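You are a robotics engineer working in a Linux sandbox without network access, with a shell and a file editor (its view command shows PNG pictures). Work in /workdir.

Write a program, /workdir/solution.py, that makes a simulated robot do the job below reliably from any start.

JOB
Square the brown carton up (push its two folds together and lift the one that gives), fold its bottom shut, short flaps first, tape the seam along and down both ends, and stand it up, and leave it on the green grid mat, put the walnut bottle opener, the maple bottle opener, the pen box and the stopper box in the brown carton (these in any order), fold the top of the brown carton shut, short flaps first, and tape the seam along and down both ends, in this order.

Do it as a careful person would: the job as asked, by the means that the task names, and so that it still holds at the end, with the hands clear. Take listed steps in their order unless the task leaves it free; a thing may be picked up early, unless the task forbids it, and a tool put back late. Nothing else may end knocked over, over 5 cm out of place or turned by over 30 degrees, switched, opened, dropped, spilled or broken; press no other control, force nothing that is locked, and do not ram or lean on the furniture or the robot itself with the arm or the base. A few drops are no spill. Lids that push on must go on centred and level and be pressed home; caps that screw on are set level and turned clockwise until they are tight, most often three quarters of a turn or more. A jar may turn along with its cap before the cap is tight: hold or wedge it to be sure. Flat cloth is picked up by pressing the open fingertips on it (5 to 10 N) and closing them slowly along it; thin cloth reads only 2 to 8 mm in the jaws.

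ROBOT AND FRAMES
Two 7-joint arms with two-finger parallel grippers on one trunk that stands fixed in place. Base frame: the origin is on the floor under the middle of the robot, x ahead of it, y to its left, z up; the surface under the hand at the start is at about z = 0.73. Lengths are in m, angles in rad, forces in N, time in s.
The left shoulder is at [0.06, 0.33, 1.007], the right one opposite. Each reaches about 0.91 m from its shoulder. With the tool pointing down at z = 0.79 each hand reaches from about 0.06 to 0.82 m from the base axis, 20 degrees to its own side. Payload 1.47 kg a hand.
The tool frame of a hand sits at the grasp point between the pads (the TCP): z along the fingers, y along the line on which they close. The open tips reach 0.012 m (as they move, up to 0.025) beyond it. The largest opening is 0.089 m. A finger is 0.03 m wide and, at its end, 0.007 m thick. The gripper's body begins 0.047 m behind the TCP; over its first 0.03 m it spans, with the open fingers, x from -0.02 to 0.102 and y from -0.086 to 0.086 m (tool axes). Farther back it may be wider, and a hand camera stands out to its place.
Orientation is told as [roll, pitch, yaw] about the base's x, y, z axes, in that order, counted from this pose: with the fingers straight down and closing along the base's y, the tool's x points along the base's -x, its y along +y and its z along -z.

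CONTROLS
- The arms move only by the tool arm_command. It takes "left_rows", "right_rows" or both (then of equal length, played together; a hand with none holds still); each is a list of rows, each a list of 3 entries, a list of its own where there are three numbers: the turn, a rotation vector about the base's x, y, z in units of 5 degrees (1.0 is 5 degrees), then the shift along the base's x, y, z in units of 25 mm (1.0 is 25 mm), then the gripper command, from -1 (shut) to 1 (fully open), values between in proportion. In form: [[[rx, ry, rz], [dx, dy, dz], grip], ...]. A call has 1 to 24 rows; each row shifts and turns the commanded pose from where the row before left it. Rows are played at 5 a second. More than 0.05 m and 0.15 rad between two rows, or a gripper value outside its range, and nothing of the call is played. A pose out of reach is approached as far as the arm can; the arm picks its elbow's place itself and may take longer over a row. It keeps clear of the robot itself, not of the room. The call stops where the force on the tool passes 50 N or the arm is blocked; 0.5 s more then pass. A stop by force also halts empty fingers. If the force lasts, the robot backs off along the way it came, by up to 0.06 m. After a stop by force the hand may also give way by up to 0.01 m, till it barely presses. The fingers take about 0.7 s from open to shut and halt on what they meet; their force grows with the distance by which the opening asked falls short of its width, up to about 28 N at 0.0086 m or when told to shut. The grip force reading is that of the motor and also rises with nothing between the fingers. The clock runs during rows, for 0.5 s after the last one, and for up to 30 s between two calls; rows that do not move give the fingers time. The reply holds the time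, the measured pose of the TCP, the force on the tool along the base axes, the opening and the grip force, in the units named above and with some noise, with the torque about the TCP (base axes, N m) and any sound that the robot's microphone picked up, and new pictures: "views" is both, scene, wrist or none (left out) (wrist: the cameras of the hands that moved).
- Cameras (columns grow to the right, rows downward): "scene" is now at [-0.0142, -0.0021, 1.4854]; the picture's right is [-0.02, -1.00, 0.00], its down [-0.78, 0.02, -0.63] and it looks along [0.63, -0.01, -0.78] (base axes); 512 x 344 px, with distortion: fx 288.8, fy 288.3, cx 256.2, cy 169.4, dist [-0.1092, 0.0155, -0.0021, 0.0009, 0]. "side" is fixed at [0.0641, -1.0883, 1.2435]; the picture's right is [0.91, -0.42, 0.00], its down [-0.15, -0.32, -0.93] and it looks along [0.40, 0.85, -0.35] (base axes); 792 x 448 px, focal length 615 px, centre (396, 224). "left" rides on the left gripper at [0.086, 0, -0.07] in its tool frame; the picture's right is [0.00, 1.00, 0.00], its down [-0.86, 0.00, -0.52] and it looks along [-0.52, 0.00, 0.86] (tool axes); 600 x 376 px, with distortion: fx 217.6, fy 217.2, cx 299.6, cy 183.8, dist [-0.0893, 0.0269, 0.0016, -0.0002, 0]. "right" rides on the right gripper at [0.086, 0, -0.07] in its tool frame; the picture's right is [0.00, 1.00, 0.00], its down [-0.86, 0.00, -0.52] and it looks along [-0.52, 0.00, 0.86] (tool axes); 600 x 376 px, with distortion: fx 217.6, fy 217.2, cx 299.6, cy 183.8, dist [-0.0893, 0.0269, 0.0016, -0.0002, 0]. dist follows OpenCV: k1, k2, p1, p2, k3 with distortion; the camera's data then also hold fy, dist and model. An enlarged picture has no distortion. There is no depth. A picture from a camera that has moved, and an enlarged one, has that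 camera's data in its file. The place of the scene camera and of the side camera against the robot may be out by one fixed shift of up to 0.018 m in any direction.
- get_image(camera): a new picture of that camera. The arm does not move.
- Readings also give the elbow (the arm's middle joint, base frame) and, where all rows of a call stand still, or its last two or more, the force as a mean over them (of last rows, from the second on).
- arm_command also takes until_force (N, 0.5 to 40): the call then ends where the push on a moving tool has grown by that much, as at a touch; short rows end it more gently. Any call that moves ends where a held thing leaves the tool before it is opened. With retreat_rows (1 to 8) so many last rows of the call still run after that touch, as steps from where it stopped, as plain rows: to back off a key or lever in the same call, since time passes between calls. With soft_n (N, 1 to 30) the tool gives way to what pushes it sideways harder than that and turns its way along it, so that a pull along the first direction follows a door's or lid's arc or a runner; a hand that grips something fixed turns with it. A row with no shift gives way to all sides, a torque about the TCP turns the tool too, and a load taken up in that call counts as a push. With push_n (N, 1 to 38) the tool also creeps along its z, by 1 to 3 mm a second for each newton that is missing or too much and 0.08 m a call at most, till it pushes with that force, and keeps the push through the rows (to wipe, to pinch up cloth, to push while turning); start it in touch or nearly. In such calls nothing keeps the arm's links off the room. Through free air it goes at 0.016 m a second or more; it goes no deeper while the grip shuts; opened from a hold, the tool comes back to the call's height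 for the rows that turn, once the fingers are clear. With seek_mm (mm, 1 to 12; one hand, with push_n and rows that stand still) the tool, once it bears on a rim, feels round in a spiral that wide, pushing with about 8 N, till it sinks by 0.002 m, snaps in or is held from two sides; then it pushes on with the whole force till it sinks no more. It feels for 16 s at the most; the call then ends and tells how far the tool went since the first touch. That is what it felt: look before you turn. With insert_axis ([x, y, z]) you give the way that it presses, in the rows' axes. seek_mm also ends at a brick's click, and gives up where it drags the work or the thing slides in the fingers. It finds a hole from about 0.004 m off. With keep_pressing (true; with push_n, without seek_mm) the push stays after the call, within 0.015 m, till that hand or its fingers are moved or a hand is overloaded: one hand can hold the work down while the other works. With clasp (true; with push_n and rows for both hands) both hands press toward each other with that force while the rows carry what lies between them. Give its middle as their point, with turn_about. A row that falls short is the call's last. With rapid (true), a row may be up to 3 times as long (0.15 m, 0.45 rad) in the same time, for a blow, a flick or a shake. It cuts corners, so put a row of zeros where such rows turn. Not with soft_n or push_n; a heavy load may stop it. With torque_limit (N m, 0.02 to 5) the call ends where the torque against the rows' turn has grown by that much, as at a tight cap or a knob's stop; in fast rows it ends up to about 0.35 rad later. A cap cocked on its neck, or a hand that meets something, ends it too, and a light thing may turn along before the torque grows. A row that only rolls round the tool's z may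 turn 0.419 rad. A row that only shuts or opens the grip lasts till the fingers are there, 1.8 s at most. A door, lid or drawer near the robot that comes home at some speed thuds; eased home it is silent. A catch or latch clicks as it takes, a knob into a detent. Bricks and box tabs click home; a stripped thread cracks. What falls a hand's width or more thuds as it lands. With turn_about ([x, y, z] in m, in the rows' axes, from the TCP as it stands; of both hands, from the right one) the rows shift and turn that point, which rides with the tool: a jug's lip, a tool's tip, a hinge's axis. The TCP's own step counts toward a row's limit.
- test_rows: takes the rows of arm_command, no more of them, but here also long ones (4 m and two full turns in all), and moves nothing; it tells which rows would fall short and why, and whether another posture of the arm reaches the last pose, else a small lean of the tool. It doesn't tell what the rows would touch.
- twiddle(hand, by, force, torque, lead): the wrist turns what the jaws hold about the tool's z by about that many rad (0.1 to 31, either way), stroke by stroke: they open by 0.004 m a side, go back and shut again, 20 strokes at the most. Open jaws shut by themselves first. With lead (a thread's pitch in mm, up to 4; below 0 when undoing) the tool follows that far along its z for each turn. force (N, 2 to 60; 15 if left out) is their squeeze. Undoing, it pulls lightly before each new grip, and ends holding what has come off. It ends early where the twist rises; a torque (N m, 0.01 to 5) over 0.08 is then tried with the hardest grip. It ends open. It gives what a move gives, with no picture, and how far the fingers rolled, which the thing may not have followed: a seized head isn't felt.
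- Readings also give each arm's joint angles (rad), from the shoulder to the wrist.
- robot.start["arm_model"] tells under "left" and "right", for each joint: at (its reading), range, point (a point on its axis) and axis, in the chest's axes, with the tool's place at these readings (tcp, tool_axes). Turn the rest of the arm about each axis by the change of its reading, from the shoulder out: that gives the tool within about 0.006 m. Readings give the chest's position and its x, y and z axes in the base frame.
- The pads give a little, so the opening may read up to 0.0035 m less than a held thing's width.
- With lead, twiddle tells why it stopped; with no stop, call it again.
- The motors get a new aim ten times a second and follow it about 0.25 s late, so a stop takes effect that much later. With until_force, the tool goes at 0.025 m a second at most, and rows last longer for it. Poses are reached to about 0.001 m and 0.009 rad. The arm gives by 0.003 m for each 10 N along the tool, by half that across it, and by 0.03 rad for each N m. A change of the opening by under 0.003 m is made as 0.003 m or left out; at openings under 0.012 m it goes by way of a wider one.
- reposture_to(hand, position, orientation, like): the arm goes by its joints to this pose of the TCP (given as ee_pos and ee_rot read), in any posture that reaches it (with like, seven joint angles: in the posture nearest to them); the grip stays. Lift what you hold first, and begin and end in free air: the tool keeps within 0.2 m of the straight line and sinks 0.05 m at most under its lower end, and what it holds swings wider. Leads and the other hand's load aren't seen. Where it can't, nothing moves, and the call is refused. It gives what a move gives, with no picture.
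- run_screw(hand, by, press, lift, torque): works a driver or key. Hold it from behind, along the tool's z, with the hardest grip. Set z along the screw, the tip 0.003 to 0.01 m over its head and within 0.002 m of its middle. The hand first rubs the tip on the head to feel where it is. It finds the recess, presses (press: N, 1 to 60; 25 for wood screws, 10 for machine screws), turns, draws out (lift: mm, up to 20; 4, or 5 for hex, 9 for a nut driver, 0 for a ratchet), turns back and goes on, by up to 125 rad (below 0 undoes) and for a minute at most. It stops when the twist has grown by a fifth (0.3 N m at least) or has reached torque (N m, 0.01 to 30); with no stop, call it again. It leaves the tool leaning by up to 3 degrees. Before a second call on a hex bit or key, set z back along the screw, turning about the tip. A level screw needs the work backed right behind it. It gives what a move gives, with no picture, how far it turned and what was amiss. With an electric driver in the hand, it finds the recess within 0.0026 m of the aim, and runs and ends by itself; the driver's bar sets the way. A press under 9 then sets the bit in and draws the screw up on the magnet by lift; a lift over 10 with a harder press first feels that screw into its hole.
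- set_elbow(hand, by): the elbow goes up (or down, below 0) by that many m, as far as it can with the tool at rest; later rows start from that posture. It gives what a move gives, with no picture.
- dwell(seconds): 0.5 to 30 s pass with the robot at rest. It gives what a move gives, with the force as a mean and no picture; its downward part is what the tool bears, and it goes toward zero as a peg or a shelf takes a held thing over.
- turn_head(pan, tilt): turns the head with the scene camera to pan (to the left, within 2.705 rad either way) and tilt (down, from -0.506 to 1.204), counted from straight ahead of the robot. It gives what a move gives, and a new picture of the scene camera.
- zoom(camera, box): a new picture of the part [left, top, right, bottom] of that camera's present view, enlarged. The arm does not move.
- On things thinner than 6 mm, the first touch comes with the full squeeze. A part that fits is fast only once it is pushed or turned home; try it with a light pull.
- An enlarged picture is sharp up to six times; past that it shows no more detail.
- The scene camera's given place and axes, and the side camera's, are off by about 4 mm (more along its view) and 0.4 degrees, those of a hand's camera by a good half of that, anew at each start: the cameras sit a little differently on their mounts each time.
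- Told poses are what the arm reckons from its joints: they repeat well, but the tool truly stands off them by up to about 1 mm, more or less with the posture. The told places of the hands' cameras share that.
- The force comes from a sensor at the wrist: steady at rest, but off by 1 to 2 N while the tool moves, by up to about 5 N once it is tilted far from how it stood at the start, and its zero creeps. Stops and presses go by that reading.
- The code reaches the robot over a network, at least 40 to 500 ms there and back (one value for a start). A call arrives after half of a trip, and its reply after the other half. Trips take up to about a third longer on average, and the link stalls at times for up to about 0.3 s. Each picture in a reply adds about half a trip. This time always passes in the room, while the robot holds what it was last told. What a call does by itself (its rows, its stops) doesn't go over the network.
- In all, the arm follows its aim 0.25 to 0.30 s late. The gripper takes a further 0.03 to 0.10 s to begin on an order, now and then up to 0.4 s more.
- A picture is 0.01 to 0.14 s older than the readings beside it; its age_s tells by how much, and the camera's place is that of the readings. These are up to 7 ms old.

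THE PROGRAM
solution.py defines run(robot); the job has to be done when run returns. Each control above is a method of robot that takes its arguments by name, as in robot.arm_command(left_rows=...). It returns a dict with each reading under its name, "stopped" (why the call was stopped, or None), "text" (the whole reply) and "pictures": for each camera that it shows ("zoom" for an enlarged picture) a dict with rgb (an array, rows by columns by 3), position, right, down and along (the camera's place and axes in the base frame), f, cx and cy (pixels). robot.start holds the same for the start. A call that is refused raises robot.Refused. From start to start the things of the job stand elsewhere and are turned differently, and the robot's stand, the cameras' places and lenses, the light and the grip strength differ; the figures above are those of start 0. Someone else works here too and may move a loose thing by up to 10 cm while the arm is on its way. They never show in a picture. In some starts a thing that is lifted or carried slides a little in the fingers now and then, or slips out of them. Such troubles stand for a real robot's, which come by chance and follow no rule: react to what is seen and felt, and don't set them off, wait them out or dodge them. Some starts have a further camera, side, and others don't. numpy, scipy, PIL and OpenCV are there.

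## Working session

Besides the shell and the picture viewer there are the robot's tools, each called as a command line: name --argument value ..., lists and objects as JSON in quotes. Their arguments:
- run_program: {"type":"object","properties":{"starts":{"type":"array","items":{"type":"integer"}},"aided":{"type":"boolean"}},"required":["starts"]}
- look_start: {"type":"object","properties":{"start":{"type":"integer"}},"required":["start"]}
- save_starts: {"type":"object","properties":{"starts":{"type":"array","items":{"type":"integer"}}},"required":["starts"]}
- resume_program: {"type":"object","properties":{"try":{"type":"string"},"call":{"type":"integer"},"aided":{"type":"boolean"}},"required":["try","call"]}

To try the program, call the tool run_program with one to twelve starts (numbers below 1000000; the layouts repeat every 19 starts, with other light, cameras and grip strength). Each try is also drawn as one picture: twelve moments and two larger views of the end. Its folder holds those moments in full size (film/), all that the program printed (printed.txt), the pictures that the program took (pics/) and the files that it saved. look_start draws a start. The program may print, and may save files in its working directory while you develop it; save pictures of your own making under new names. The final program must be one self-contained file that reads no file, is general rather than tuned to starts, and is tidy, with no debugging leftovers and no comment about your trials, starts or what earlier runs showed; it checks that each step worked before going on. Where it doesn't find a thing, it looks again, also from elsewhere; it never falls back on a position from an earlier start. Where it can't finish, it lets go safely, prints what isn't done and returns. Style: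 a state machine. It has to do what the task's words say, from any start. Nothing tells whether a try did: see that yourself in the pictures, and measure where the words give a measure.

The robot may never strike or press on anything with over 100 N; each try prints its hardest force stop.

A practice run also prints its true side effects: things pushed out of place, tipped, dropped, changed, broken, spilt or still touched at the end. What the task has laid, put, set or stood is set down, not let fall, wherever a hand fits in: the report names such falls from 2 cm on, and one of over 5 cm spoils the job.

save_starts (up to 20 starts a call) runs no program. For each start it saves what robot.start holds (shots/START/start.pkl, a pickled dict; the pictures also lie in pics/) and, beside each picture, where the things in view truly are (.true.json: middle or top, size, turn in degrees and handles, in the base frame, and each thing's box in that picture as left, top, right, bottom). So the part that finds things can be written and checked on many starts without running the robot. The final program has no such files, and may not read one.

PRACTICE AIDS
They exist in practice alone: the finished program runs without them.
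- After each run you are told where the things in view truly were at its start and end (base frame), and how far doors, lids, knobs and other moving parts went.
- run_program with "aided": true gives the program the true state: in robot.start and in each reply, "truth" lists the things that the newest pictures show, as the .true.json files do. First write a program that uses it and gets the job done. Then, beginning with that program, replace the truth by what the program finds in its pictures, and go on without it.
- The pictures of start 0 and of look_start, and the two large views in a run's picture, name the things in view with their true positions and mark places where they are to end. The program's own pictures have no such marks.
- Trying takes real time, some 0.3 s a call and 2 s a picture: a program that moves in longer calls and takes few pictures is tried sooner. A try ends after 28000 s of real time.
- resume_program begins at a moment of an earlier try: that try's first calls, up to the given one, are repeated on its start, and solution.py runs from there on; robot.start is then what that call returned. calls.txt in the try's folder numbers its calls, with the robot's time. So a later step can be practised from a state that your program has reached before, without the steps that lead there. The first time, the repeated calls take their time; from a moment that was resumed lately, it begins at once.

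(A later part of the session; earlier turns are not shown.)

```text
truly, at the start (base frame, m): brown carton middle [0.538, -0.185, 0.732], turned -90.0 degrees; green grid mat top [0.538, -0.26, 0.73], turned -90.0 degrees; walnut bottle opener middle [0.473, 0.005, 0.741], turned -90.0 degrees; brown carton inside top [0.496, -0.185, 0.808], turned -90.0 degrees; maple bottle opener middle [0.477, 0.143, 0.741], turned 144.0 degrees; pen box middle [0.603, 0.055, 0.743], turned -180.0 degrees; stopper box middle [0.738, 0.028, 0.749], turned -173.0 degrees; brown carton back wall middle [0.538, -0.335, 0.741], turned to 178.0 degrees (shut 90.0, open 0.0); brown carton back top flap middle [0.624, -0.335, 0.741], turned to 0.0 degrees (shut 90.0, open 0.0); brown carton right wall middle [0.538, -0.37, 0.734], turned to 2.0 degrees (shut 90.0, open 0.0); brown carton right top flap middle [0.62, -0.37, 0.734], turned to -0.0 degrees (shut 90.0, open 0.0); brown carton back bottom flap middle [0.452, -0.335, 0.741], turned to 0.0 degrees (shut 90.0, open 0.0); brown carton right bottom flap middle [0.456, -0.37, 0.734], turned to -0.0 degrees (shut 90.0, open 0.0); brown carton front top flap middle [0.624, -0.185, 0.732], turned to 0.0 degrees (shut 90.0, open 0.0); brown carton left wall middle [0.538, -0.15, 0.738], turned to 2.0 degrees (shut 90.0, open 0.0); brown carton front bottom flap middle [0.452, -0.185, 0.732], turned to 0.0 degrees (shut 90.0, open 0.0)
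truly, at the end (base frame, m): brown carton middle [0.627, -0.143, 0.78], turned -80.0 degrees; green grid mat top [0.538, -0.26, 0.73], turned -90.0 degrees; walnut bottle opener middle [0.547, -0.195, 0.77], turned -163.0 degrees; brown carton inside top [0.551, -0.156, 0.738], turned -80.0 degrees; maple bottle opener middle [0.546, -0.198, 0.748], turned 20.0 degrees; pen box middle [0.543, -0.182, 0.793], turned -163.0 degrees; stopper box middle [0.57, -0.103, 0.756], turned 107.0 degrees; red tape gun middle [0.559, -0.57, 0.759], turned 6.0 degrees; catcher bottom middle [0.588, 0.577, 0.762], turned -90.0 degrees; notched catcher side middle [0.588, 0.625, 0.766], turned -90.0 degrees; notched catcher side middle [0.588, 0.673, 0.766], turned -90.0 degrees
truly, parts that move: brown carton back wall turns from 90 (shut) to 0 (open) degrees: 178 at the start, 45 to 178 on the way, 90.4 at the end; brown carton back top flap turns from 90 (shut) to 0 (open) degrees: 0 at the start, -1.5 to 90.3 on the way, 90.2 at the end; brown carton right wall turns from 90 (shut) to 0 (open) degrees: 2 at the start, 2 to 135 on the way, 89.6 at the end; brown carton right top flap turns from 90 (shut) to 0 (open) degrees: -0 at the start, -0 to 92.1 on the way, 89.9 at the end; brown carton back bottom flap turns from 90 (shut) to 0 (open) degrees: 0 at the start, -14.6 to 90.3 on the way, 90 at the end; brown carton right bottom flap turns from 90 (shut) to 0 (open) degrees: -0 at the start, -0.3 to 91.4 on the way, 89.7 at the end; brown carton front top flap turns from 90 (shut) to 0 (open) degrees: 0 at the start, -1.7 to 90.3 on the way, 90.2 at the end; brown carton left wall turns from 90 (shut) to 0 (open) degrees: 2 at the start, 2 to 135 on the way, 89.6 at the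 end
0:survey 11:find_things 16:make_room 17:square 36:upend 45:overfold 53:short_flaps 62:long_flaps 70:shut 75:take_gun 83:lift_gun 88:first_end 108:seam 114:last_end 118:down_end 123:leave_seam 128:put_gun !! put_gun: the tape gun slipped out of the right hand
131:review_gun 135:take_gun 144:put_gun 153:check_tape 161:turn_over 177:seek_good 184:pick 191:stow 203:pick 210:fetch 216:pick 223:stow 236:pick 243:stow 259:pick 266:stow 279:short_flaps 288:long_flaps 296:shut 300:take_gun 308:lift_gun 313:first_end 332:seam 342:last_end 346:down_end 352:leave_seam !! leave_seam: the tape gun slipped out of the right hand
357:leave_seam 358:review_gun 366:take_gun 373:topple_gun 375:review_gun 380:take_gun 389:put_gun 398:check_tape 406:finish !! The job is done.
real 1067

start 222: the program ran to its end; ended at 900 s after 370 calls; force stops 0; side effects: none; picture: runs/095_start222/film.png
truly, at the start (base frame, m): brown carton middle [0.569, -0.078, 0.732], turned -110.0 degrees; green grid mat top [0.588, -0.11, 0.73], turned -90.0 degrees; walnut bottle opener middle [0.505, 0.165, 0.741], turned -121.0 degrees; brown carton inside top [0.529, -0.064, 0.808], turned -110.0 degrees; maple bottle opener middle [0.491, 0.307, 0.741], turned 119.0 degrees; pen box middle [0.669, 0.28, 0.743], turned -5.0 degrees; stopper box middle [0.789, 0.199, 0.749], turned 59.0 degrees; brown carton left bottom flap middle [0.503, -0.017, 0.738], turned to 0.0 degrees (shut 90.0, open 0.0); brown carton back bottom flap middle [0.436, -0.19, 0.741], turned to 0.0 degrees (shut 90.0, open 0.0); brown carton front bottom flap middle [0.488, -0.049, 0.732], turned to 0.0 degrees (shut 90.0, open 0.0); brown carton right bottom flap middle [0.428, -0.224, 0.734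], turned to -0.0 degrees (shut 90.0, open 0.0); brown carton left wall middle [0.581, -0.045, 0.738], turned to 2.0 degrees (shut 90.0, open 0.0); brown carton back wall middle [0.518, -0.219, 0.741], turned to 178.0 degrees (shut 90.0, open 0.0); brown carton left top flap middle [0.658, -0.073, 0.738], turned to 0.0 degrees (shut 90.0, open 0.0); brown carton back top flap middle [0.599, -0.248, 0.741], turned to 0.0 degrees (shut 90.0, open 0.0); brown carton front top flap middle [0.65, -0.108, 0.732], turned to 0.0 degrees (shut 90.0, open 0.0)
truly, at the end (base frame, m): brown carton middle [0.625, -0.133, 0.78], turned -78.0 degrees; green grid mat top [0.588, -0.11, 0.73], turned -90.0 degrees; walnut bottle opener middle [0.547, -0.188, 0.77], turned -161.0 degrees; brown carton inside top [0.55, -0.149, 0.738], turned -78.0 degrees; maple bottle opener middle [0.547, -0.189, 0.748], turned 19.0 degrees; pen box middle [0.541, -0.17, 0.793], turned -161.0 degrees; stopper box middle [0.567, -0.094, 0.756], turned -70.0 degrees
truly, parts that move: brown carton left bottom flap turns from 90 (shut) to 0 (open) degrees: 0 at the start, -0.4 to 91.3 on the way, 89.7 at the end; brown carton back bottom flap turns from 90 (shut) to 0 (open) degrees: 0 at the start, -14.6 to 90.3 on the way, 90 at the end; brown carton front bottom flap turns from 90 (shut) to 0 (open) degrees: 0 at the start, 0 to 90.3 on the way, 90 at the end; brown carton right bottom flap turns from 90 (shut) to 0 (open) degrees: -0 at the start, -0.6 to 91.2 on the way, 89.7 at the end; brown carton left wall turns from 90 (shut) to 0 (open) degrees: 2 at the start, 2 to 135 on the way, 89.6 at the end; brown carton back wall turns from 90 (shut) to 0 (open) degrees: 178 at the start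, 45 to 178 on the way, 90.4 at the end; brown carton left top flap turns from 90 (shut) to 0 (open) degrees: 0 at the start, -1.2 to 91.6 on the way, 89.9 at the end; brown carton back top flap turns from 90 (shut) to 0 (open) degrees: 0 at the start, -1.5 to 90.3 on the way, 90.2 at the end
0:survey 11:find_things 16:make_room 17:square 36:upend 46:overfold 54:short_flaps 63:long_flaps 71:shut 76:take_gun 84:lift_gun 89:first_end 110:seam 116:last_end 121:down_end 127:leave_seam 132:put_gun 142:check_tape 150:turn_over 166:seek_good 173:pick 180:stow 197:pick 204:fetch 210:pick 217:stow 230:pick 237:stow 249:pick 256:stow 269:short_flaps 278:long_flaps 286:shut 291:take_gun 299:lift_gun 304:first_end 325:seam 335:last_end 340:down_end 345:leave_seam 350:put_gun 360:check_tape 368:finish !! The job is done.
real 1025

start 223: the program ran to its end; ended at 884 s after 359 calls; force stops 0; side effects: none; picture: runs/095_start223/film.png
truly, at the start (base frame, m): brown carton middle [0.586, -0.155, 0.732], turned -87.0 degrees; green grid mat top [0.538, -0.21, 0.73], turned -90.0 degrees; walnut bottle opener middle [0.539, 0.045, 0.741], turned -98.0 degrees; brown carton inside top [0.544, -0.156, 0.808], turned -87.0 degrees; maple bottle opener middle [0.526, 0.178, 0.741], turned 73.0 degrees; pen box middle [0.702, 0.049, 0.743], turned -106.0 degrees; stopper box middle [0.723, 0.208, 0.749], turned 49.0 degrees; brown carton back bottom flap middle [0.506, -0.308, 0.741], turned to 0.0 degrees (shut 90.0, open 0.0); brown carton right bottom flap middle [0.512, -0.343, 0.734], turned to -0.0 degrees (shut 90.0, open 0.0); brown carton back wall middle [0.592, -0.304, 0.741], turned to 178.0 degrees (shut 90.0, open 0.0); red tape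 gun middle [0.572, -0.496, 0.759], turned 30.0 degrees; brown carton back top flap middle [0.679, -0.3, 0.741], turned to 0.0 degrees (shut 90.0, open 0.0); brown carton front bottom flap middle [0.5, -0.158, 0.732], turned to 0.0 degrees (shut 90.0, open 0.0); brown carton left bottom flap middle [0.502, -0.123, 0.738], turned to 0.0 degrees (shut 90.0, open 0.0); brown carton left wall middle [0.584, -0.119, 0.738], turned to 2.0 degrees (shut 90.0, open 0.0); brown carton front top flap middle [0.672, -0.151, 0.732], turned to 0.0 degrees (shut 90.0, open 0.0)
truly, at the end (base frame, m): brown carton middle [0.616, -0.129, 0.78], turned -76.0 degrees; green grid mat top [0.538, -0.21, 0.73], turned -90.0 degrees; walnut bottle opener middle [0.541, -0.189, 0.77], turned -161.0 degrees; brown carton inside top [0.542, -0.148, 0.738], turned -76.0 degrees; maple bottle opener middle [0.536, -0.196, 0.748], turned 16.0 degrees; pen box middle [0.535, -0.178, 0.794], turned -159.0 degrees; stopper box middle [0.558, -0.094, 0.756], turned 112.0 degrees; red tape gun middle [0.572, -0.497, 0.759], turned 30.0 degrees; catcher bottom middle [0.588, 0.627, 0.762], turned -90.0 degrees
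truly, parts that move: brown carton back bottom flap turns from 90 (shut) to 0 (open) degrees: 0 at the start, -13.4 to 90.3 on the way, 90 at the end; brown carton right bottom flap turns from 90 (shut) to 0 (open) degrees: -0 at the start, -0.3 to 91.2 on the way, 89.7 at the end; brown carton back wall turns from 90 (shut) to 0 (open) degrees: 178 at the start, 45 to 178 on the way, 90.2 at the end; brown carton back top flap turns from 90 (shut) to 0 (open) degrees: 0 at the start, -1.8 to 90.3 on the way, 90.1 at the end; brown carton front bottom flap turns from 90 (shut) to 0 (open) degrees: 0 at the start, 0 to 90.3 on the way, 90 at the end; brown carton left bottom flap turns from 90 (shut) to 0 (open) degrees: 0 at the start, 0 to 91.5 on the way, 89.7 at the end; brown carton left wall turns from 90 (shut) to 0 (open) degrees: 2 at the start, 2 to 135 on the way, 89.8 at the end; brown carton front top flap turns from 90 (shut) to 0 (open) degrees: 0 at the start, -1.6 to 90.3 on the way, 90.2 at the end
0:survey 11:find_things 16:make_room 25:make_room 26:square 45:upend 54:overfold 62:short_flaps 71:long_flaps 79:shut 84:take_gun 92:lift_gun 97:first_end 117:seam 123:last_end 128:down_end 135:leave_seam 140:put_gun 150:check_tape 158:turn_over 176:seek_good 183:pick 190:stow 202:pick 209:stow 222:pick 229:stow 241:pick 248:stow 261:short_flaps 270:long_flaps 278:shut 283:take_gun 291:lift_gun 296:first_end 314:seam 323:last_end 328:down_end 333:leave_seam 339:put_gun 349:check_tape 357:finish !! The job is done.
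real 1013
```

run_program --starts '[224,225,226,227,228,229,230,231,232,233,234,235]' --aided true

```text
start 224: the program ran to its end; ended at 983 s after 425 calls; force stops 0; side effects: none; picture: runs/096_start224/film.png
truly, at the start (base frame, m): brown carton middle [0.588, -0.135, 0.732], turned -90.0 degrees; green grid mat top [0.588, -0.21, 0.73], turned -90.0 degrees; walnut bottle opener middle [0.578, 0.137, 0.741], turned -4.0 degrees; brown carton inside top [0.546, -0.135, 0.808], turned -90.0 degrees; maple bottle opener middle [0.493, 0.168, 0.741], turned -161.0 degrees; pen box middle [0.653, 0.105, 0.743], turned -180.0 degrees; stopper box middle [0.766, 0.155, 0.749], turned -45.0 degrees; brown carton front bottom flap middle [0.502, -0.135, 0.732], turned to 0.0 degrees (shut 90.0, open 0.0); brown carton left bottom flap middle [0.506, -0.1, 0.738], turned to 0.0 degrees (shut 90.0, open 0.0); brown carton back bottom flap middle [0.502, -0.285, 0.741], turned to 0.0 degrees (shut 90.0, open 0.0); brown carton right bottom flap middle [0.506, -0.32, 0.734], turned to -0.0 degrees (shut 90.0, open 0.0); brown carton left wall middle [0.588, -0.1, 0.738], turned to 2.0 degrees (shut 90.0, open 0.0); brown carton back wall middle [0.588, -0.285, 0.741], turned to 178.0 degrees (shut 90.0, open 0.0); brown carton left top flap middle [0.67, -0.1, 0.738], turned to 0.0 degrees (shut 90.0, open 0.0); brown carton front top flap middle [0.674, -0.135, 0.732], turned to 0.0 degrees (shut 90.0, open 0.0); brown carton back top flap middle [0.674, -0.285, 0.741], turned to 0.0 degrees (shut 90.0, open 0.0)
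truly, at the end (base frame, m): brown carton middle [0.629, -0.13, 0.78], turned -76.0 degrees; green grid mat top [0.588, -0.21, 0.73], turned -90.0 degrees; walnut bottle opener middle [0.554, -0.191, 0.77], turned 19.0 degrees; brown carton inside top [0.554, -0.149, 0.738], turned -76.0 degrees; maple bottle opener middle [0.554, -0.194, 0.748], turned -156.0 degrees; pen box middle [0.587, 0.074, 0.743], turned -174.0 degrees; stopper box middle [0.574, -0.093, 0.756], turned -70.0 degrees
truly, parts that move: brown carton front bottom flap turns from 90 (shut) to 0 (open) degrees: 0 at the start, 0 to 90.3 on the way, 90 at the end; brown carton left bottom flap turns from 90 (shut) to 0 (open) degrees: 0 at the start, 0 to 90.4 on the way, 89.7 at the end; brown carton back bottom flap turns from 90 (shut) to 0 (open) degrees: 0 at the start, -13.5 to 90.3 on the way, 90 at the end; brown carton right bottom flap turns from 90 (shut) to 0 (open) degrees: -0 at the start, -0.1 to 90 on the way, 89.7 at the end; brown carton left wall turns from 90 (shut) to 0 (open) degrees: 2 at the start, 2 to 135 on the way, 89.8 at the end; brown carton back wall turns from 90 (shut) to 0 (open) degrees: 178 at the start, 45 to 178 on the way, 90.2 at the end; brown carton left top flap turns from 90 (shut) to 0 (open) degrees: 0 at the start, -1.3 to 90.5 on the way, 89.9 at the end; brown carton front top flap turns from 90 (shut) to 0 (open) degrees: 0 at the start, -3.8 to 90.3 on the way, 90.2 at the end
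0:survey 11:find_things 16:make_room 17:square 36:upend 46:overfold 54:short_flaps 63:long_flaps 71:shut 76:take_gun 84:lift_gun 89:first_end 109:seam 115:last_end 120:down_end 126:leave_seam 131:put_gun 141:check_tape 149:turn_over 165:seek_good 172:pick 179:stow 191:pick 198:fetch 204:pick 211:stow 224:pick 231:stow 245:pick !! pick: a hand met something on its way
251:review_goods 251:review_carton 256:seek_good 260:retrieve !! retrieve: the left hand did not get hold of the pen box
269:review_goods 269:review_carton 274:seek_good 278:retrieve !! retrieve: the left hand did not get hold of the pen box
287:review_goods 287:review_carton 292:seek_good 296:retrieve !! retrieve: the left hand did not get hold of the pen box
305:review_goods 305:review_carton 310:shift_carton 313:review_carton 318:seek_good !! the pen box stays in the carton as it fell
325:short_flaps 334:long_flaps 342:shut 347:take_gun 355:lift_gun 360:first_end 380:seam 389:last_end 393:down_end 399:leave_seam 405:put_gun 415:check_tape 423:finish !! The job is done.
real 1179

start 225: the program ran to its end; ended at 1115 s after 467 calls; force stops 0; side effects: none; picture: runs/096_start225/film.png
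truly, at the start (base frame, m): brown carton middle [0.514, -0.198, 0.732], turned -82.0 degrees; green grid mat top [0.538, -0.16, 0.73], turned -90.0 degrees; walnut bottle opener middle [0.45, 0.081, 0.741], turned -125.0 degrees; brown carton inside top [0.472, -0.203, 0.808], turned -82.0 degrees; maple bottle opener middle [0.536, 0.315, 0.741], turned 5.0 degrees; pen box middle [0.73, 0.128, 0.743], turned -8.0 degrees; stopper box middle [0.844, 0.06, 0.749], turned 179.0 degrees; brown carton front bottom flap middle [0.428, -0.209, 0.732], turned to 0.0 degrees (shut 90.0, open 0.0); brown carton left bottom flap middle [0.427, -0.174, 0.738], turned to 0.0 degrees (shut 90.0, open 0.0); brown carton back bottom flap middle [0.448, -0.357, 0.741], turned to 0.0 degrees (shut 90.0, open 0.0); brown carton left wall middle [0.509, -0.163, 0.738], turned to 2.0 degrees (shut 90.0, open 0.0); brown carton right bottom flap middle [0.456, -0.392, 0.734], turned to -0.0 degrees (shut 90.0, open 0.0); brown carton back wall middle [0.533, -0.346, 0.741], turned to 178.0 degrees (shut 90.0, open 0.0); brown carton left top flap middle [0.591, -0.152, 0.738], turned to 0.0 degrees (shut 90.0, open 0.0); brown carton front top flap middle [0.599, -0.186, 0.732], turned to 0.0 degrees (shut 90.0, open 0.0); brown carton back top flap middle [0.619, -0.335, 0.741], turned to 0.0 degrees (shut 90.0, open 0.0)
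truly, at the end (base frame, m): brown carton middle [0.615, -0.133, 0.78], turned -76.0 degrees; green grid mat top [0.538, -0.16, 0.73], turned -90.0 degrees; walnut bottle opener middle [0.54, -0.193, 0.77], turned -158.0 degrees; brown carton inside top [0.54, -0.151, 0.738], turned -76.0 degrees; maple bottle opener middle [0.541, -0.196, 0.748], turned 25.0 degrees; pen box middle [0.533, -0.178, 0.794], turned 20.0 degrees; stopper box middle [0.562, -0.093, 0.756], turned 110.0 degrees; red tape gun middle [0.56, -0.505, 0.759], turned -16.0 degrees
truly, parts that move: brown carton front bottom flap turns from 90 (shut) to 0 (open) degrees: 0 at the start, 0 to 90.3 on the way, 90 at the end; brown carton left bottom flap turns from 90 (shut) to 0 (open) degrees: 0 at the start, -0.5 to 90.6 on the way, 89.7 at the end; brown carton back bottom flap turns from 90 (shut) to 0 (open) degrees: 0 at the start, -14 to 90.3 on the way, 90 at the end; brown carton left wall turns from 90 (shut) to 0 (open) degrees: 2 at the start, 2 to 135 on the way, 89.7 at the end; brown carton right bottom flap turns from 90 (shut) to 0 (open) degrees: -0 at the start, -0.2 to 90.7 on the way, 89.7 at the end; brown carton back wall turns from 90 (shut) to 0 (open) degrees: 178 at the start, 45 to 178 on the way, 90.3 at the end; brown carton left top flap turns from 90 (shut) to 0 (open) degrees: 0 at the start, -1.4 to 91.5 on the way, 89.9 at the end; brown carton front top flap turns from 90 (shut) to 0 (open) degrees: 0 at the start, -1.5 to 90.3 on the way, 90.3 at the end
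0:survey 11:find_things 16:make_room 25:make_room 26:square 45:upend 55:overfold 63:short_flaps 72:long_flaps 80:shut 85:take_gun 93:lift_gun 98:first_end 117:seam !! seam: the right hand found nothing to press on
131:leave_seam 134:put_gun 144:check_tape !! the tape does not cover the seam and both ends
155:shut 159:take_gun 167:lift_gun 172:first_end 192:seam 199:last_end 204:down_end 210:leave_seam 215:put_gun 225:check_tape 233:turn_over 249:seek_good 256:pick 263:stow 275:pick 282:fetch 289:pick 296:stow 309:pick !! pick: the walnut bottle opener slipped out of the left hand
317:review_goods 317:review_carton 322:seek_good 329:pick 336:stow 348:pick 355:stow 368:short_flaps 377:long_flaps 385:shut 390:take_gun 398:lift_gun 403:first_end 423:seam 431:last_end 436:down_end 442:leave_seam 447:put_gun 457:check_tape 465:finish !! The job is done.
real 1357

start 226: the program ran to its end; ended at 885 s after 354 calls; force stops 0; side effects: none; picture: runs/096_start226/film.png
truly, at the start (base frame, m): brown carton middle [0.558, -0.138, 0.732], turned -100.0 degrees; green grid mat top [0.538, -0.21, 0.73], turned -90.0 degrees; walnut bottle opener middle [0.436, 0.069, 0.741], turned -105.0 degrees; brown carton inside top [0.516, -0.13, 0.808], turned -100.0 degrees; maple bottle opener middle [0.436, 0.166, 0.741], turned -80.0 degrees; pen box middle [0.614, 0.157, 0.743], turned 104.0 degrees; stopper box middle [0.677, 0.031, 0.749], turned -78.0 degrees; brown carton back bottom flap middle [0.447, -0.27, 0.741], turned to 0.0 degrees (shut 90.0, open 0.0); brown carton left bottom flap middle [0.483, -0.089, 0.738], turned to 0.0 degrees (shut 90.0, open 0.0); brown carton front bottom flap middle [0.473, -0.123, 0.732], turned to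 0.0 degrees (shut 90.0, open 0.0); brown carton back wall middle [0.532, -0.285, 0.741], turned to 178.0 degrees (shut 90.0, open 0.0); brown carton left wall middle [0.564, -0.103, 0.738], turned to 2.0 degrees (shut 90.0, open 0.0); brown carton back top flap middle [0.617, -0.3, 0.741], turned to 0.0 degrees (shut 90.0, open 0.0); brown carton front top flap middle [0.643, -0.153, 0.732], turned to 0.0 degrees (shut 90.0, open 0.0); brown carton left top flap middle [0.645, -0.117, 0.738], turned to 0.0 degrees (shut 90.0, open 0.0)
truly, at the end (base frame, m): brown carton middle [0.621, -0.146, 0.78], turned -77.0 degrees; green grid mat top [0.538, -0.21, 0.73], turned -90.0 degrees; walnut bottle opener middle [0.545, -0.205, 0.77], turned -160.0 degrees; brown carton inside top [0.546, -0.163, 0.738], turned -77.0 degrees; maple bottle opener middle [0.544, -0.205, 0.748], turned -158.0 degrees; pen box middle [0.537, -0.188, 0.794], turned 19.0 degrees; stopper box middle [0.57, -0.105, 0.756], turned 109.0 degrees; red tape gun middle [0.56, -0.522, 0.759], turned 5.0 degrees; catcher bottom middle [0.588, 0.627, 0.762], turned -90.0 degrees
truly, parts that move: brown carton back bottom flap turns from 90 (shut) to 0 (open) degrees: 0 at the start, -14.4 to 90.3 on the way, 90 at the end; brown carton left bottom flap turns from 90 (shut) to 0 (open) degrees: 0 at the start, -0.4 to 90.9 on the way, 89.7 at the end; brown carton front bottom flap turns from 90 (shut) to 0 (open) degrees: 0 at the start, 0 to 90.3 on the way, 90 at the end; brown carton back wall turns from 90 (shut) to 0 (open) degrees: 178 at the start, 45.9 to 178 on the way, 90.2 at the end; brown carton left wall turns from 90 (shut) to 0 (open) degrees: 2 at the start, 2 to 134.1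 on the way, 89.8 at the end; brown carton back top flap turns from 90 (shut) to 0 (open) degrees: 0 at the start, -1.8 to 90.3 on the way, 90.2 at the end; brown carton front top flap turns from 90 (shut) to 0 (open) degrees: 0 at the start, -1.5 to 90.3 on the way, 90.2 at the end; brown carton left top flap turns from 90 (shut) to 0 (open) degrees: 0 at the start, -1.4 to 90.3 on the way, 89.9 at the end
0:survey 11:find_things 16:make_room 17:square 36:upend 45:overfold 54:short_flaps 63:long_flaps 71:shut 76:take_gun 84:lift_gun 89:first_end 110:seam 116:last_end 121:down_end 127:leave_seam 132:put_gun 142:check_tape 150:turn_over 167:seek_good 174:pick 181:stow 193:pick 200:stow 213:pick 220:stow 232:pick 239:stow 252:short_flaps 261:long_flaps 269:shut 274:take_gun 282:lift_gun 287:first_end 308:seam 317:last_end 322:down_end 328:leave_seam 334:put_gun 344:check_tape 352:finish !! The job is done.
real 1081

start 227: the program ran to its end; ended at 856 s after 367 calls; force stops 0; side effects: none; picture: runs/096_start227/film.png
truly, at the start (base frame, m): brown carton middle [0.569, -0.18, 0.732], turned -88.0 degrees; green grid mat top [0.638, -0.16, 0.73], turned -90.0 degrees; walnut bottle opener middle [0.507, 0.111, 0.741], turned -171.0 degrees; brown carton inside top [0.527, -0.182, 0.808], turned -88.0 degrees; maple bottle opener middle [0.622, 0.179, 0.741], turned 17.0 degrees; pen box middle [0.778, 0.112, 0.743], turned 176.0 degrees; stopper box middle [0.52, 0.267, 0.749], turned -86.0 degrees; brown carton back wall middle [0.576, -0.33, 0.741], turned to 178.0 degrees (shut 90.0, open 0.0); brown carton back top flap middle [0.662, -0.326, 0.741], turned to 0.0 degrees (shut 90.0, open 0.0); brown carton front top flap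 middle [0.656, -0.177, 0.732], turned to 0.0 degrees (shut 90.0, open 0.0); brown carton left wall middle [0.568, -0.145, 0.738], turned to 2.0 degrees (shut 90.0, open 0.0); brown carton left top flap middle [0.65, -0.142, 0.738], turned to 0.0 degrees (shut 90.0, open 0.0); brown carton right wall middle [0.577, -0.365, 0.734], turned to 2.0 degrees (shut 90.0, open 0.0); brown carton right top flap middle [0.66, -0.362, 0.734], turned to -0.0 degrees (shut 90.0, open 0.0); brown carton back bottom flap middle [0.49, -0.334, 0.741], turned to 0.0 degrees (shut 90.0, open 0.0); brown carton front bottom flap middle [0.483, -0.184, 0.732], turned to 0.0 degrees (shut 90.0, open 0.0)
truly, at the end (base frame, m): brown carton middle [0.664, -0.134, 0.78], turned -78.0 degrees; green grid mat top [0.638, -0.16, 0.73], turned -90.0 degrees; walnut bottle opener middle [0.587, -0.193, 0.77], turned -160.0 degrees; brown carton inside top [0.589, -0.15, 0.738], turned -78.0 degrees; maple bottle opener middle [0.589, -0.196, 0.748], turned 25.0 degrees; pen box middle [0.581, -0.179, 0.794], turned -162.0 degrees; stopper box middle [0.607, -0.095, 0.756], turned -71.0 degrees
truly, parts that move: brown carton back wall turns from 90 (shut) to 0 (open) degrees: 178 at the start, 46.6 to 178 on the way, 90.2 at the end; brown carton back top flap turns from 90 (shut) to 0 (open) degrees: 0 at the start, -1.8 to 90.3 on the way, 90.2 at the end; brown carton front top flap turns from 90 (shut) to 0 (open) degrees: 0 at the start, -1.7 to 90.3 on the way, 90.2 at the end; brown carton left wall turns from 90 (shut) to 0 (open) degrees: 2 at the start, 2 to 133.4 on the way, 89.8 at the end; brown carton left top flap turns from 90 (shut) to 0 (open) degrees: 0 at the start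, -1.4 to 91 on the way, 89.9 at the end; brown carton right wall turns from 90 (shut) to 0 (open) degrees: 2 at the start, 2 to 133.4 on the way, 89.8 at the end; brown carton right top flap turns from 90 (shut) to 0 (open) degrees: -0 at the start, -0 to 90.9 on the way, 89.9 at the end; brown carton back bottom flap turns from 90 (shut) to 0 (open) degrees: 0 at the start, -14.3 to 90.3 on the way, 90 at the end
0:survey 13:find_things 18:make_room 19:square 38:upend 48:overfold 57:short_flaps 66:long_flaps 74:shut 79:take_gun 87:lift_gun 92:first_end 112:seam 118:last_end 123:down_end 130:leave_seam 135:put_gun 145:check_tape 153:turn_over 169:seek_good 176:pick 183:stow 195:pick 202:stow 215:pick 222:stow 234:pick 241:fetch 249:pick 256:stow 269:short_flaps 278:long_flaps 286:shut 291:take_gun 299:lift_gun 304:first_end 323:seam 331:last_end 336:down_end 342:leave_seam 347:put_gun 357:check_tape 365:finish !! The job is done.
real 1065

start 228: the program ran to its end; ended at 889 s after 351 calls; force stops 0; side effects: none; picture: runs/096_start228/film.png
truly, at the start (base frame, m): brown carton middle [0.532, -0.108, 0.732], turned -69.0 degrees; green grid mat top [0.588, -0.16, 0.73], turned -90.0 degrees; walnut bottle opener middle [0.511, 0.105, 0.741], turned 102.0 degrees; brown carton inside top [0.493, -0.123, 0.808], turned -69.0 degrees; maple bottle opener middle [0.489, 0.262, 0.741], turned -11.0 degrees; pen box middle [0.639, 0.276, 0.743], turned 44.0 degrees; stopper box middle [0.688, 0.111, 0.749], turned 45.0 degrees; brown carton left bottom flap middle [0.443, -0.105, 0.738], turned to 0.0 degrees (shut 90.0, open 0.0); brown carton front bottom flap middle [0.452, -0.139, 0.732], turned to 0.0 degrees (shut 90.0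, open 0.0); brown carton back bottom flap middle [0.506, -0.279, 0.741], turned to 0.0 degrees (shut 90.0, open 0.0); brown carton left wall middle [0.52, -0.075, 0.738], turned to 2.0 degrees (shut 90.0, open 0.0); brown carton back wall middle [0.586, -0.247, 0.741], turned to 178.0 degrees (shut 90.0, open 0.0); brown carton right bottom flap middle [0.522, -0.31, 0.734], turned to -0.0 degrees (shut 90.0, open 0.0); brown carton right wall middle [0.599, -0.28, 0.734], turned to 2.0 degrees (shut 90.0, open 0.0); brown carton left top flap middle [0.596, -0.045, 0.738], turned to 0.0 degrees (shut 90.0, open 0.0); brown carton front top flap middle [0.613, -0.076, 0.732], turned to 0.0 degrees (shut 90.0, open 0.0)
truly, at the end (base frame, m): brown carton middle [0.618, -0.131, 0.78], turned -77.0 degrees; green grid mat top [0.588, -0.16, 0.73], turned -90.0 degrees; walnut bottle opener middle [0.538, -0.183, 0.77], turned 15.0 degrees; brown carton inside top [0.543, -0.148, 0.738], turned -77.0 degrees; maple bottle opener middle [0.54, -0.188, 0.748], turned -159.0 degrees; pen box middle [0.533, -0.169, 0.793], turned 20.0 degrees; stopper box middle [0.566, -0.09, 0.756], turned -71.0 degrees
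truly, parts that move: brown carton left bottom flap turns from 90 (shut) to 0 (open) degrees: 0 at the start, -0.1 to 91.6 on the way, 89.7 at the end; brown carton front bottom flap turns from 90 (shut) to 0 (open) degrees: 0 at the start, 0 to 90.3 on the way, 90 at the end; brown carton back bottom flap turns from 90 (shut) to 0 (open) degrees: 0 at the start, -14.2 to 90.3 on the way, 90 at the end; brown carton left wall turns from 90 (shut) to 0 (open) degrees: 2 at the start, 2 to 135 on the way, 89.8 at the end; brown carton back wall turns from 90 (shut) to 0 (open) degrees: 178 at the start, 45 to 178 on the way, 90.2 at the end; brown carton right bottom flap turns from 90 (shut) to 0 (open) degrees: -0 at the start, -0.3 to 91.9 on the way, 89.7 at the end; brown carton right wall turns from 90 (shut) to 0 (open) degrees: 2 at the start, 2 to 135 on the way, 89.8 at the end; brown carton left top flap turns from 90 (shut) to 0 (open) degrees: 0 at the start, -1.4 to 91.7 on the way, 89.9 at the end
0:survey 11:find_things 16:make_room 17:square 36:upend 46:overfold 54:short_flaps 63:long_flaps 71:shut 76:take_gun 84:lift_gun 89:first_end 109:seam 116:last_end 121:down_end 128:leave_seam 133:put_gun 143:check_tape 151:turn_over 167:seek_good 174:pick 181:stow 193:pick 200:stow 213:pick 220:stow 232:pick 239:stow 252:short_flaps 261:long_flaps 269:shut 274:take_gun 282:lift_gun 287:first_end 307:seam 315:last_end 319:down_end 325:leave_seam 331:put_gun 341:check_tape 349:finish !! The job is done.
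real 1100

start 229: the program ran to its end; ended at 958 s after 395 calls; force stops 0; side effects: none; picture: runs/096_start229/film.png
truly, at the start (base frame, m): brown carton middle [0.494, -0.11, 0.732], turned -74.0 degrees; green grid mat top [0.538, -0.21, 0.73], turned -90.0 degrees; walnut bottle opener middle [0.477, 0.09, 0.741], turned -67.0 degrees; brown carton inside top [0.453, -0.121, 0.808], turned -74.0 degrees; maple bottle opener middle [0.51, 0.238, 0.741], turned 153.0 degrees; pen box middle [0.648, 0.09, 0.743], turned 175.0 degrees; stopper box middle [0.744, 0.119, 0.749], turned -105.0 degrees; brown carton back bottom flap middle [0.452, -0.278, 0.741], turned to 0.0 degrees (shut 90.0, open 0.0); brown carton front bottom flap middle [0.411, -0.134, 0.732], turned to 0.0 degrees (shut 90.0, open 0.0); brown carton right bottom flap middle [0.465, -0.31, 0.734], turned to -0.0 degrees (shut 90.0, open 0.0); brown carton left bottom flap middle [0.405, -0.099, 0.738], turned to 0.0 degrees (shut 90.0, open 0.0); brown carton back wall middle [0.535, -0.254, 0.741], turned to 178.0 degrees (shut 90.0, open 0.0); brown carton right wall middle [0.544, -0.288, 0.734], turned to 2.0 degrees (shut 90.0, open 0.0); brown carton left wall middle [0.484, -0.076, 0.738], turned to 2.0 degrees (shut 90.0, open 0.0); brown carton left top flap middle [0.564, -0.054, 0.738], turned to 0.0 degrees (shut 90.0, open 0.0); brown carton back top flap middle [0.618, -0.231, 0.741], turned to 0.0 degrees (shut 90.0, open 0.0)
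truly, at the end (base frame, m): brown carton middle [0.61, -0.133, 0.78], turned -77.0 degrees; green grid mat top [0.538, -0.21, 0.73], turned -90.0 degrees; walnut bottle opener middle [0.535, -0.187, 0.77], turned -160.0 degrees; brown carton inside top [0.536, -0.151, 0.738], turned -77.0 degrees; maple bottle opener middle [0.534, -0.192, 0.748], turned 23.0 degrees; pen box middle [0.526, -0.171, 0.793], turned -159.0 degrees; stopper box middle [0.551, -0.094, 0.756], turned 109.0 degrees; catcher bottom middle [0.588, 0.627, 0.762], turned -90.0 degrees
truly, parts that move: brown carton back bottom flap turns from 90 (shut) to 0 (open) degrees: 0 at the start, -14.3 to 90.3 on the way, 90 at the end; brown carton front bottom flap turns from 90 (shut) to 0 (open) degrees: 0 at the start, 0 to 90.3 on the way, 90 at the end; brown carton right bottom flap turns from 90 (shut) to 0 (open) degrees: -0 at the start, -0.5 to 90.2 on the way, 89.7 at the end; brown carton left bottom flap turns from 90 (shut) to 0 (open) degrees: 0 at the start, -0.6 to 90.3 on the way, 89.7 at the end; brown carton back wall turns from 90 (shut) to 0 (open) degrees: 178 at the start, 45.8 to 178 on the way, 90.2 at the end; brown carton right wall turns from 90 (shut) to 0 (open) degrees: 2 at the start, 2 to 134.2 on the way, 89.8 at the end; brown carton left wall turns from 90 (shut) to 0 (open) degrees: 2 at the start, 2 to 134.2 on the way, 89.8 at the end; brown carton left top flap turns from 90 (shut) to 0 (open) degrees: 0 at the start, -1.4 to 91.8 on the way, 89.9 at the end
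0:survey 11:find_things 16:make_room 17:square 36:upend 45:overfold 53:short_flaps 62:long_flaps 70:shut 75:take_gun 83:lift_gun 88:first_end 107:seam 113:last_end 118:down_end 124:leave_seam 130:put_gun 140:check_tape 148:turn_over 164:seek_good 171:pick 178:stow 190:pick 197:stow 210:pick 217:stow 229:pick 236:stow 249:short_flaps 258:long_flaps 266:shut 270:take_gun 278:lift_gun 283:first_end 301:seam 309:last_end 314:down_end 320:leave_seam !! leave_seam: the tape gun slipped out of the right hand
326:leave_seam 327:review_gun 331:take_gun 338:flip_gun 347:review_gun 351:take_gun 360:put_gun !! put_gun: the tape gun slipped out of the right hand
363:review_gun 367:take_gun 376:put_gun 385:check_tape 393:finish !! The job is done.
real 1169

start 230: the program ran to its end; ended at 1233 s after 468 calls; force stops 0; side effects: none; picture: runs/096_start230/film.png
truly, at the start (base frame, m): brown carton middle [0.638, -0.185, 0.732], turned -90.0 degrees; green grid mat top [0.638, -0.26, 0.73], turned -90.0 degrees; walnut bottle opener middle [0.573, 0.005, 0.741], turned -90.0 degrees; brown carton inside top [0.596, -0.185, 0.808], turned -90.0 degrees; maple bottle opener middle [0.601, 0.136, 0.741], turned 178.0 degrees; pen box middle [0.745, 0.128, 0.743], turned 96.0 degrees; stopper box middle [0.705, -0.003, 0.749], turned 33.0 degrees; brown carton back bottom flap middle [0.552, -0.335, 0.741], turned to 0.0 degrees (shut 90.0, open 0.0); brown carton right bottom flap middle [0.556, -0.37, 0.734], turned to -0.0 degrees (shut 90.0, open 0.0); brown carton back wall middle [0.638, -0.335, 0.741], turned to 178.0 degrees (shut 90.0, open 0.0); brown carton right wall middle [0.638, -0.37, 0.734], turned to 2.0 degrees (shut 90.0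, open 0.0); brown carton front bottom flap middle [0.552, -0.185, 0.732], turned to 0.0 degrees (shut 90.0, open 0.0); brown carton left bottom flap middle [0.556, -0.15, 0.738], turned to 0.0 degrees (shut 90.0, open 0.0); brown carton left wall middle [0.638, -0.15, 0.738], turned to 2.0 degrees (shut 90.0, open 0.0); brown carton back top flap middle [0.724, -0.335, 0.741], turned to 0.0 degrees (shut 90.0, open 0.0); brown carton right top flap middle [0.72, -0.37, 0.734], turned to -0.0 degrees (shut 90.0, open 0.0)
truly, at the end (base frame, m): brown carton middle [0.667, -0.179, 0.78], turned -78.0 degrees; green grid mat top [0.638, -0.26, 0.73], turned -90.0 degrees; walnut bottle opener middle [0.59, -0.239, 0.77], turned -160.0 degrees; brown carton inside top [0.592, -0.195, 0.738], turned -78.0 degrees; maple bottle opener middle [0.592, -0.239, 0.748], turned -159.0 degrees; pen box middle [0.583, -0.222, 0.794], turned 19.0 degrees; stopper box middle [0.617, -0.139, 0.756], turned -71.0 degrees
truly, parts that move: brown carton back bottom flap turns from 90 (shut) to 0 (open) degrees: 0 at the start, -13.5 to 90.3 on the way, 90 at the end; brown carton right bottom flap turns from 90 (shut) to 0 (open) degrees: -0 at the start, -0 to 90.8 on the way, 89.7 at the end; brown carton back wall turns from 90 (shut) to 0 (open) degrees: 178 at the start, 45 to 178 on the way, 90.3 at the end; brown carton right wall turns from 90 (shut) to 0 (open) degrees: 2 at the start, 2 to 135 on the way, 89.7 at the end; brown carton front bottom flap turns from 90 (shut) to 0 (open) degrees: 0 at the start, 0 to 90.3 on the way, 90 at the end; brown carton left bottom flap turns from 90 (shut) to 0 (open) degrees: 0 at the start, 0 to 90.8 on the way, 89.7 at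 the end; brown carton left wall turns from 90 (shut) to 0 (open) degrees: 2 at the start, 2 to 135 on the way, 89.7 at the end; brown carton back top flap turns from 90 (shut) to 0 (open) degrees: 0 at the start, -1.7 to 90.3 on the way, 90.2 at the end
0:survey 11:find_things 16:make_room 26:make_room 27:square 46:upend 55:overfold 64:short_flaps 73:long_flaps 81:shut 86:take_gun 94:lift_gun 99:first_end 121:seam 127:last_end 132:down_end 138:leave_seam 143:put_gun 153:check_tape 161:turn_over 177:seek_good 184:pick 191:stow 203:pick 210:fetch 216:pick 223:stow 236:pick !! pick: the left hand did not get hold of the walnut bottle opener
243:review_goods 243:review_carton 248:seek_good 255:pick 262:fetch 270:pick 277:stow 289:pick 296:stow 309:short_flaps 318:long_flaps 326:shut 331:take_gun 339:lift_gun 344:first_end !! first_end: the tape gun slipped out of the right hand
346:leave_seam 348:review_gun 352:take_gun 359:topple_gun 361:review_gun 366:take_gun 375:put_gun 383:take_gun 391:lift_gun 396:first_end 422:seam 432:last_end 438:down_end 443:leave_seam 448:put_gun 458:check_tape 466:finish !! The job is done.
real 1539

start 231: the program ran to its end; ended at 868 s after 365 calls; force stops 0; side effects: none; picture: runs/096_start231/film.png
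truly, at the start (base frame, m): brown carton middle [0.53, -0.025, 0.732], turned -68.0 degrees; green grid mat top [0.538, -0.11, 0.73], turned -90.0 degrees; walnut bottle opener middle [0.499, 0.157, 0.741], turned -81.0 degrees; brown carton inside top [0.491, -0.041, 0.808], turned -68.0 degrees; maple bottle opener middle [0.472, 0.258, 0.741], turned -93.0 degrees; pen box middle [0.603, 0.205, 0.743], turned -180.0 degrees; stopper box middle [0.685, 0.183, 0.749], turned -121.0 degrees; brown carton back bottom flap middle [0.506, -0.196, 0.741], turned to 0.0 degrees (shut 90.0, open 0.0); brown carton front bottom flap middle [0.45, -0.057, 0.732], turned to 0.0 degrees (shut 90.0, open 0.0); brown carton right bottom flap middle [0.522, -0.228, 0.734], turned to -0.0 degrees (shut 90.0, open 0.0); brown carton left bottom flap middle [0.441, -0.023, 0.738], turned to 0.0 degrees (shut 90.0, open 0.0); brown carton back wall middle [0.586, -0.164, 0.741], turned to 178.0 degrees (shut 90.0, open 0.0); brown carton left wall middle [0.517, 0.007, 0.738], turned to 2.0 degrees (shut 90.0, open 0.0); brown carton back top flap middle [0.666, -0.132, 0.741], turned to 0.0 degrees (shut 90.0, open 0.0); brown carton right top flap middle [0.675, -0.167, 0.734], turned to -0.0 degrees (shut 90.0, open 0.0); brown carton front top flap middle [0.61, 0.007, 0.732], turned to 0.0 degrees (shut 90.0, open 0.0)
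truly, at the end (base frame, m): brown carton middle [0.616, -0.133, 0.78], turned -77.0 degrees; green grid mat top [0.538, -0.11, 0.73], turned -90.0 degrees; walnut bottle opener middle [0.542, -0.194, 0.77], turned -160.0 degrees; brown carton inside top [0.541, -0.149, 0.738], turned -77.0 degrees; maple bottle opener middle [0.54, -0.196, 0.748], turned -162.0 degrees; pen box middle [0.533, -0.178, 0.794], turned -161.0 degrees; stopper box middle [0.56, -0.093, 0.756], turned 110.0 degrees
truly, parts that move: brown carton back bottom flap turns from 90 (shut) to 0 (open) degrees: 0 at the start, -12.8 to 90.3 on the way, 90 at the end; brown carton front bottom flap turns from 90 (shut) to 0 (open) degrees: 0 at the start, 0 to 90.3 on the way, 90 at the end; brown carton right bottom flap turns from 90 (shut) to 0 (open) degrees: -0 at the start, -0.4 to 91.4 on the way, 89.7 at the end; brown carton left bottom flap turns from 90 (shut) to 0 (open) degrees: 0 at the start, -0.4 to 91.2 on the way, 89.7 at the end; brown carton back wall turns from 90 (shut) to 0 (open) degrees: 178 at the start, 45.5 to 178 on the way, 90.3 at the end; brown carton left wall turns from 90 (shut) to 0 (open) degrees: 2 at the start, 2 to 134.5 on the way, 89.7 at the end; brown carton back top flap turns from 90 (shut) to 0 (open) degrees: 0 at the start, -1.8 to 90.3 on the way, 90.2 at the end; brown carton right top flap turns from 90 (shut) to 0 (open) degrees: -0 at the start, -0 to 91 on the way, 89.9 at the end
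0:survey 11:find_things 16:make_room 25:make_room 26:square 45:upend 54:overfold 62:short_flaps 71:long_flaps 79:shut 83:take_gun 91:lift_gun 96:first_end 115:seam 122:last_end 127:down_end 133:leave_seam 138:put_gun 148:check_tape 156:turn_over 172:seek_good 179:pick 186:stow 198:pick 205:stow 218:pick 222:pick 229:stow 243:pick 250:stow 263:short_flaps 272:long_flaps 280:shut 284:take_gun 292:lift_gun 299:first_end 320:seam 330:last_end 334:down_end 340:leave_seam 345:put_gun 355:check_tape 363:finish !! The job is done.
real 1104

start 232: the program ran to its end; ended at 852 s after 349 calls; force stops 0; side effects: none; picture: runs/096_start232/film.png
truly, at the start (base frame, m): brown carton middle [0.538, 0.015, 0.732], turned -90.0 degrees; green grid mat top [0.538, -0.06, 0.73], turned -90.0 degrees; walnut bottle opener middle [0.473, 0.205, 0.741], turned -90.0 degrees; brown carton inside top [0.496, 0.015, 0.808], turned -90.0 degrees; maple bottle opener middle [0.433, 0.366, 0.741], turned -88.0 degrees; pen box middle [0.603, 0.255, 0.743], turned -180.0 degrees; stopper box middle [0.693, 0.27, 0.749], turned -122.0 degrees; brown carton back bottom flap middle [0.452, -0.135, 0.741], turned to 0.0 degrees (shut 90.0, open 0.0); brown carton front bottom flap middle [0.452, 0.015, 0.732], turned to 0.0 degrees (shut 90.0, open 0.0); brown carton left bottom flap middle [0.456, 0.05, 0.738], turned to 0.0 degrees (shut 90.0, open 0.0); brown carton back wall middle [0.538, -0.135, 0.741], turned to 178.0 degrees (shut 90.0, open 0.0); brown carton left wall middle [0.538, 0.05, 0.738], turned to 2.0 degrees (shut 90.0, open 0.0); brown carton back top flap middle [0.624, -0.135, 0.741], turned to 0.0 degrees (shut 90.0, open 0.0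); brown carton front top flap middle [0.624, 0.015, 0.732], turned to 0.0 degrees (shut 90.0, open 0.0); brown carton left top flap middle [0.62, 0.05, 0.738], turned to 0.0 degrees (shut 90.0, open 0.0); red tape gun middle [0.562, -0.373, 0.759], turned 5.0 degrees
truly, at the end (base frame, m): brown carton middle [0.616, -0.082, 0.78], turned -77.0 degrees; walnut bottle opener middle [0.538, -0.14, 0.77], turned -159.0 degrees; maple bottle opener middle [0.539, -0.14, 0.748], turned -159.0 degrees; pen box middle [0.533, -0.126, 0.794], turned -161.0 degrees; stopper box middle [0.562, -0.039, 0.756], turned 110.0 degrees
truly, parts that move: brown carton back bottom flap turns from 90 (shut) to 0 (open) degrees: 0 at the start, -13.3 to 90.3 on the way, 90 at the end; brown carton front bottom flap turns from 90 (shut) to 0 (open) degrees: 0 at the start, 0 to 90.3 on the way, 90 at the end; brown carton left bottom flap turns from 90 (shut) to 0 (open) degrees: 0 at the start, 0 to 92 on the way, 89.7 at the end; brown carton back wall turns from 90 (shut) to 0 (open) degrees: 178 at the start, 45 to 178 on the way, 90.3 at the end; brown carton left wall turns from 90 (shut) to 0 (open) degrees: 2 at the start, 2 to 135 on the way, 89.7 at the end; brown carton back top flap turns from 90 (shut) to 0 (open) degrees: 0 at the start, -2.1 to 90.3 on the way, 90.2 at the end; brown carton front top flap turns from 90 (shut) to 0 (open) degrees: 0 at the start, -1.5 to 90.3 on the way, 90.2 at the end; brown carton left top flap turns from 90 (shut) to 0 (open) degrees: 0 at the start, -1.2 to 91.4 on the way, 89.9 at the end
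0:survey 11:find_things 16:make_room 17:square 36:upend 46:overfold 55:short_flaps 64:long_flaps 72:shut 76:take_gun 84:lift_gun 89:first_end 109:seam 117:last_end 121:down_end 126:leave_seam 131:put_gun 141:check_tape 149:turn_over 165:seek_good 172:pick 179:stow 191:pick 198:stow 211:pick 215:pick 222:stow 234:pick 241:stow 254:short_flaps 263:long_flaps 271:shut 275:take_gun 283:lift_gun 288:first_end 306:seam 314:last_end 318:down_end 324:leave_seam 329:put_gun 339:check_tape 347:finish !! The job is done.
real 1031

start 233: the program ran to its end; ended at 830 s after 352 calls; force stops 0; side effects: none; picture: runs/096_start233/film.png
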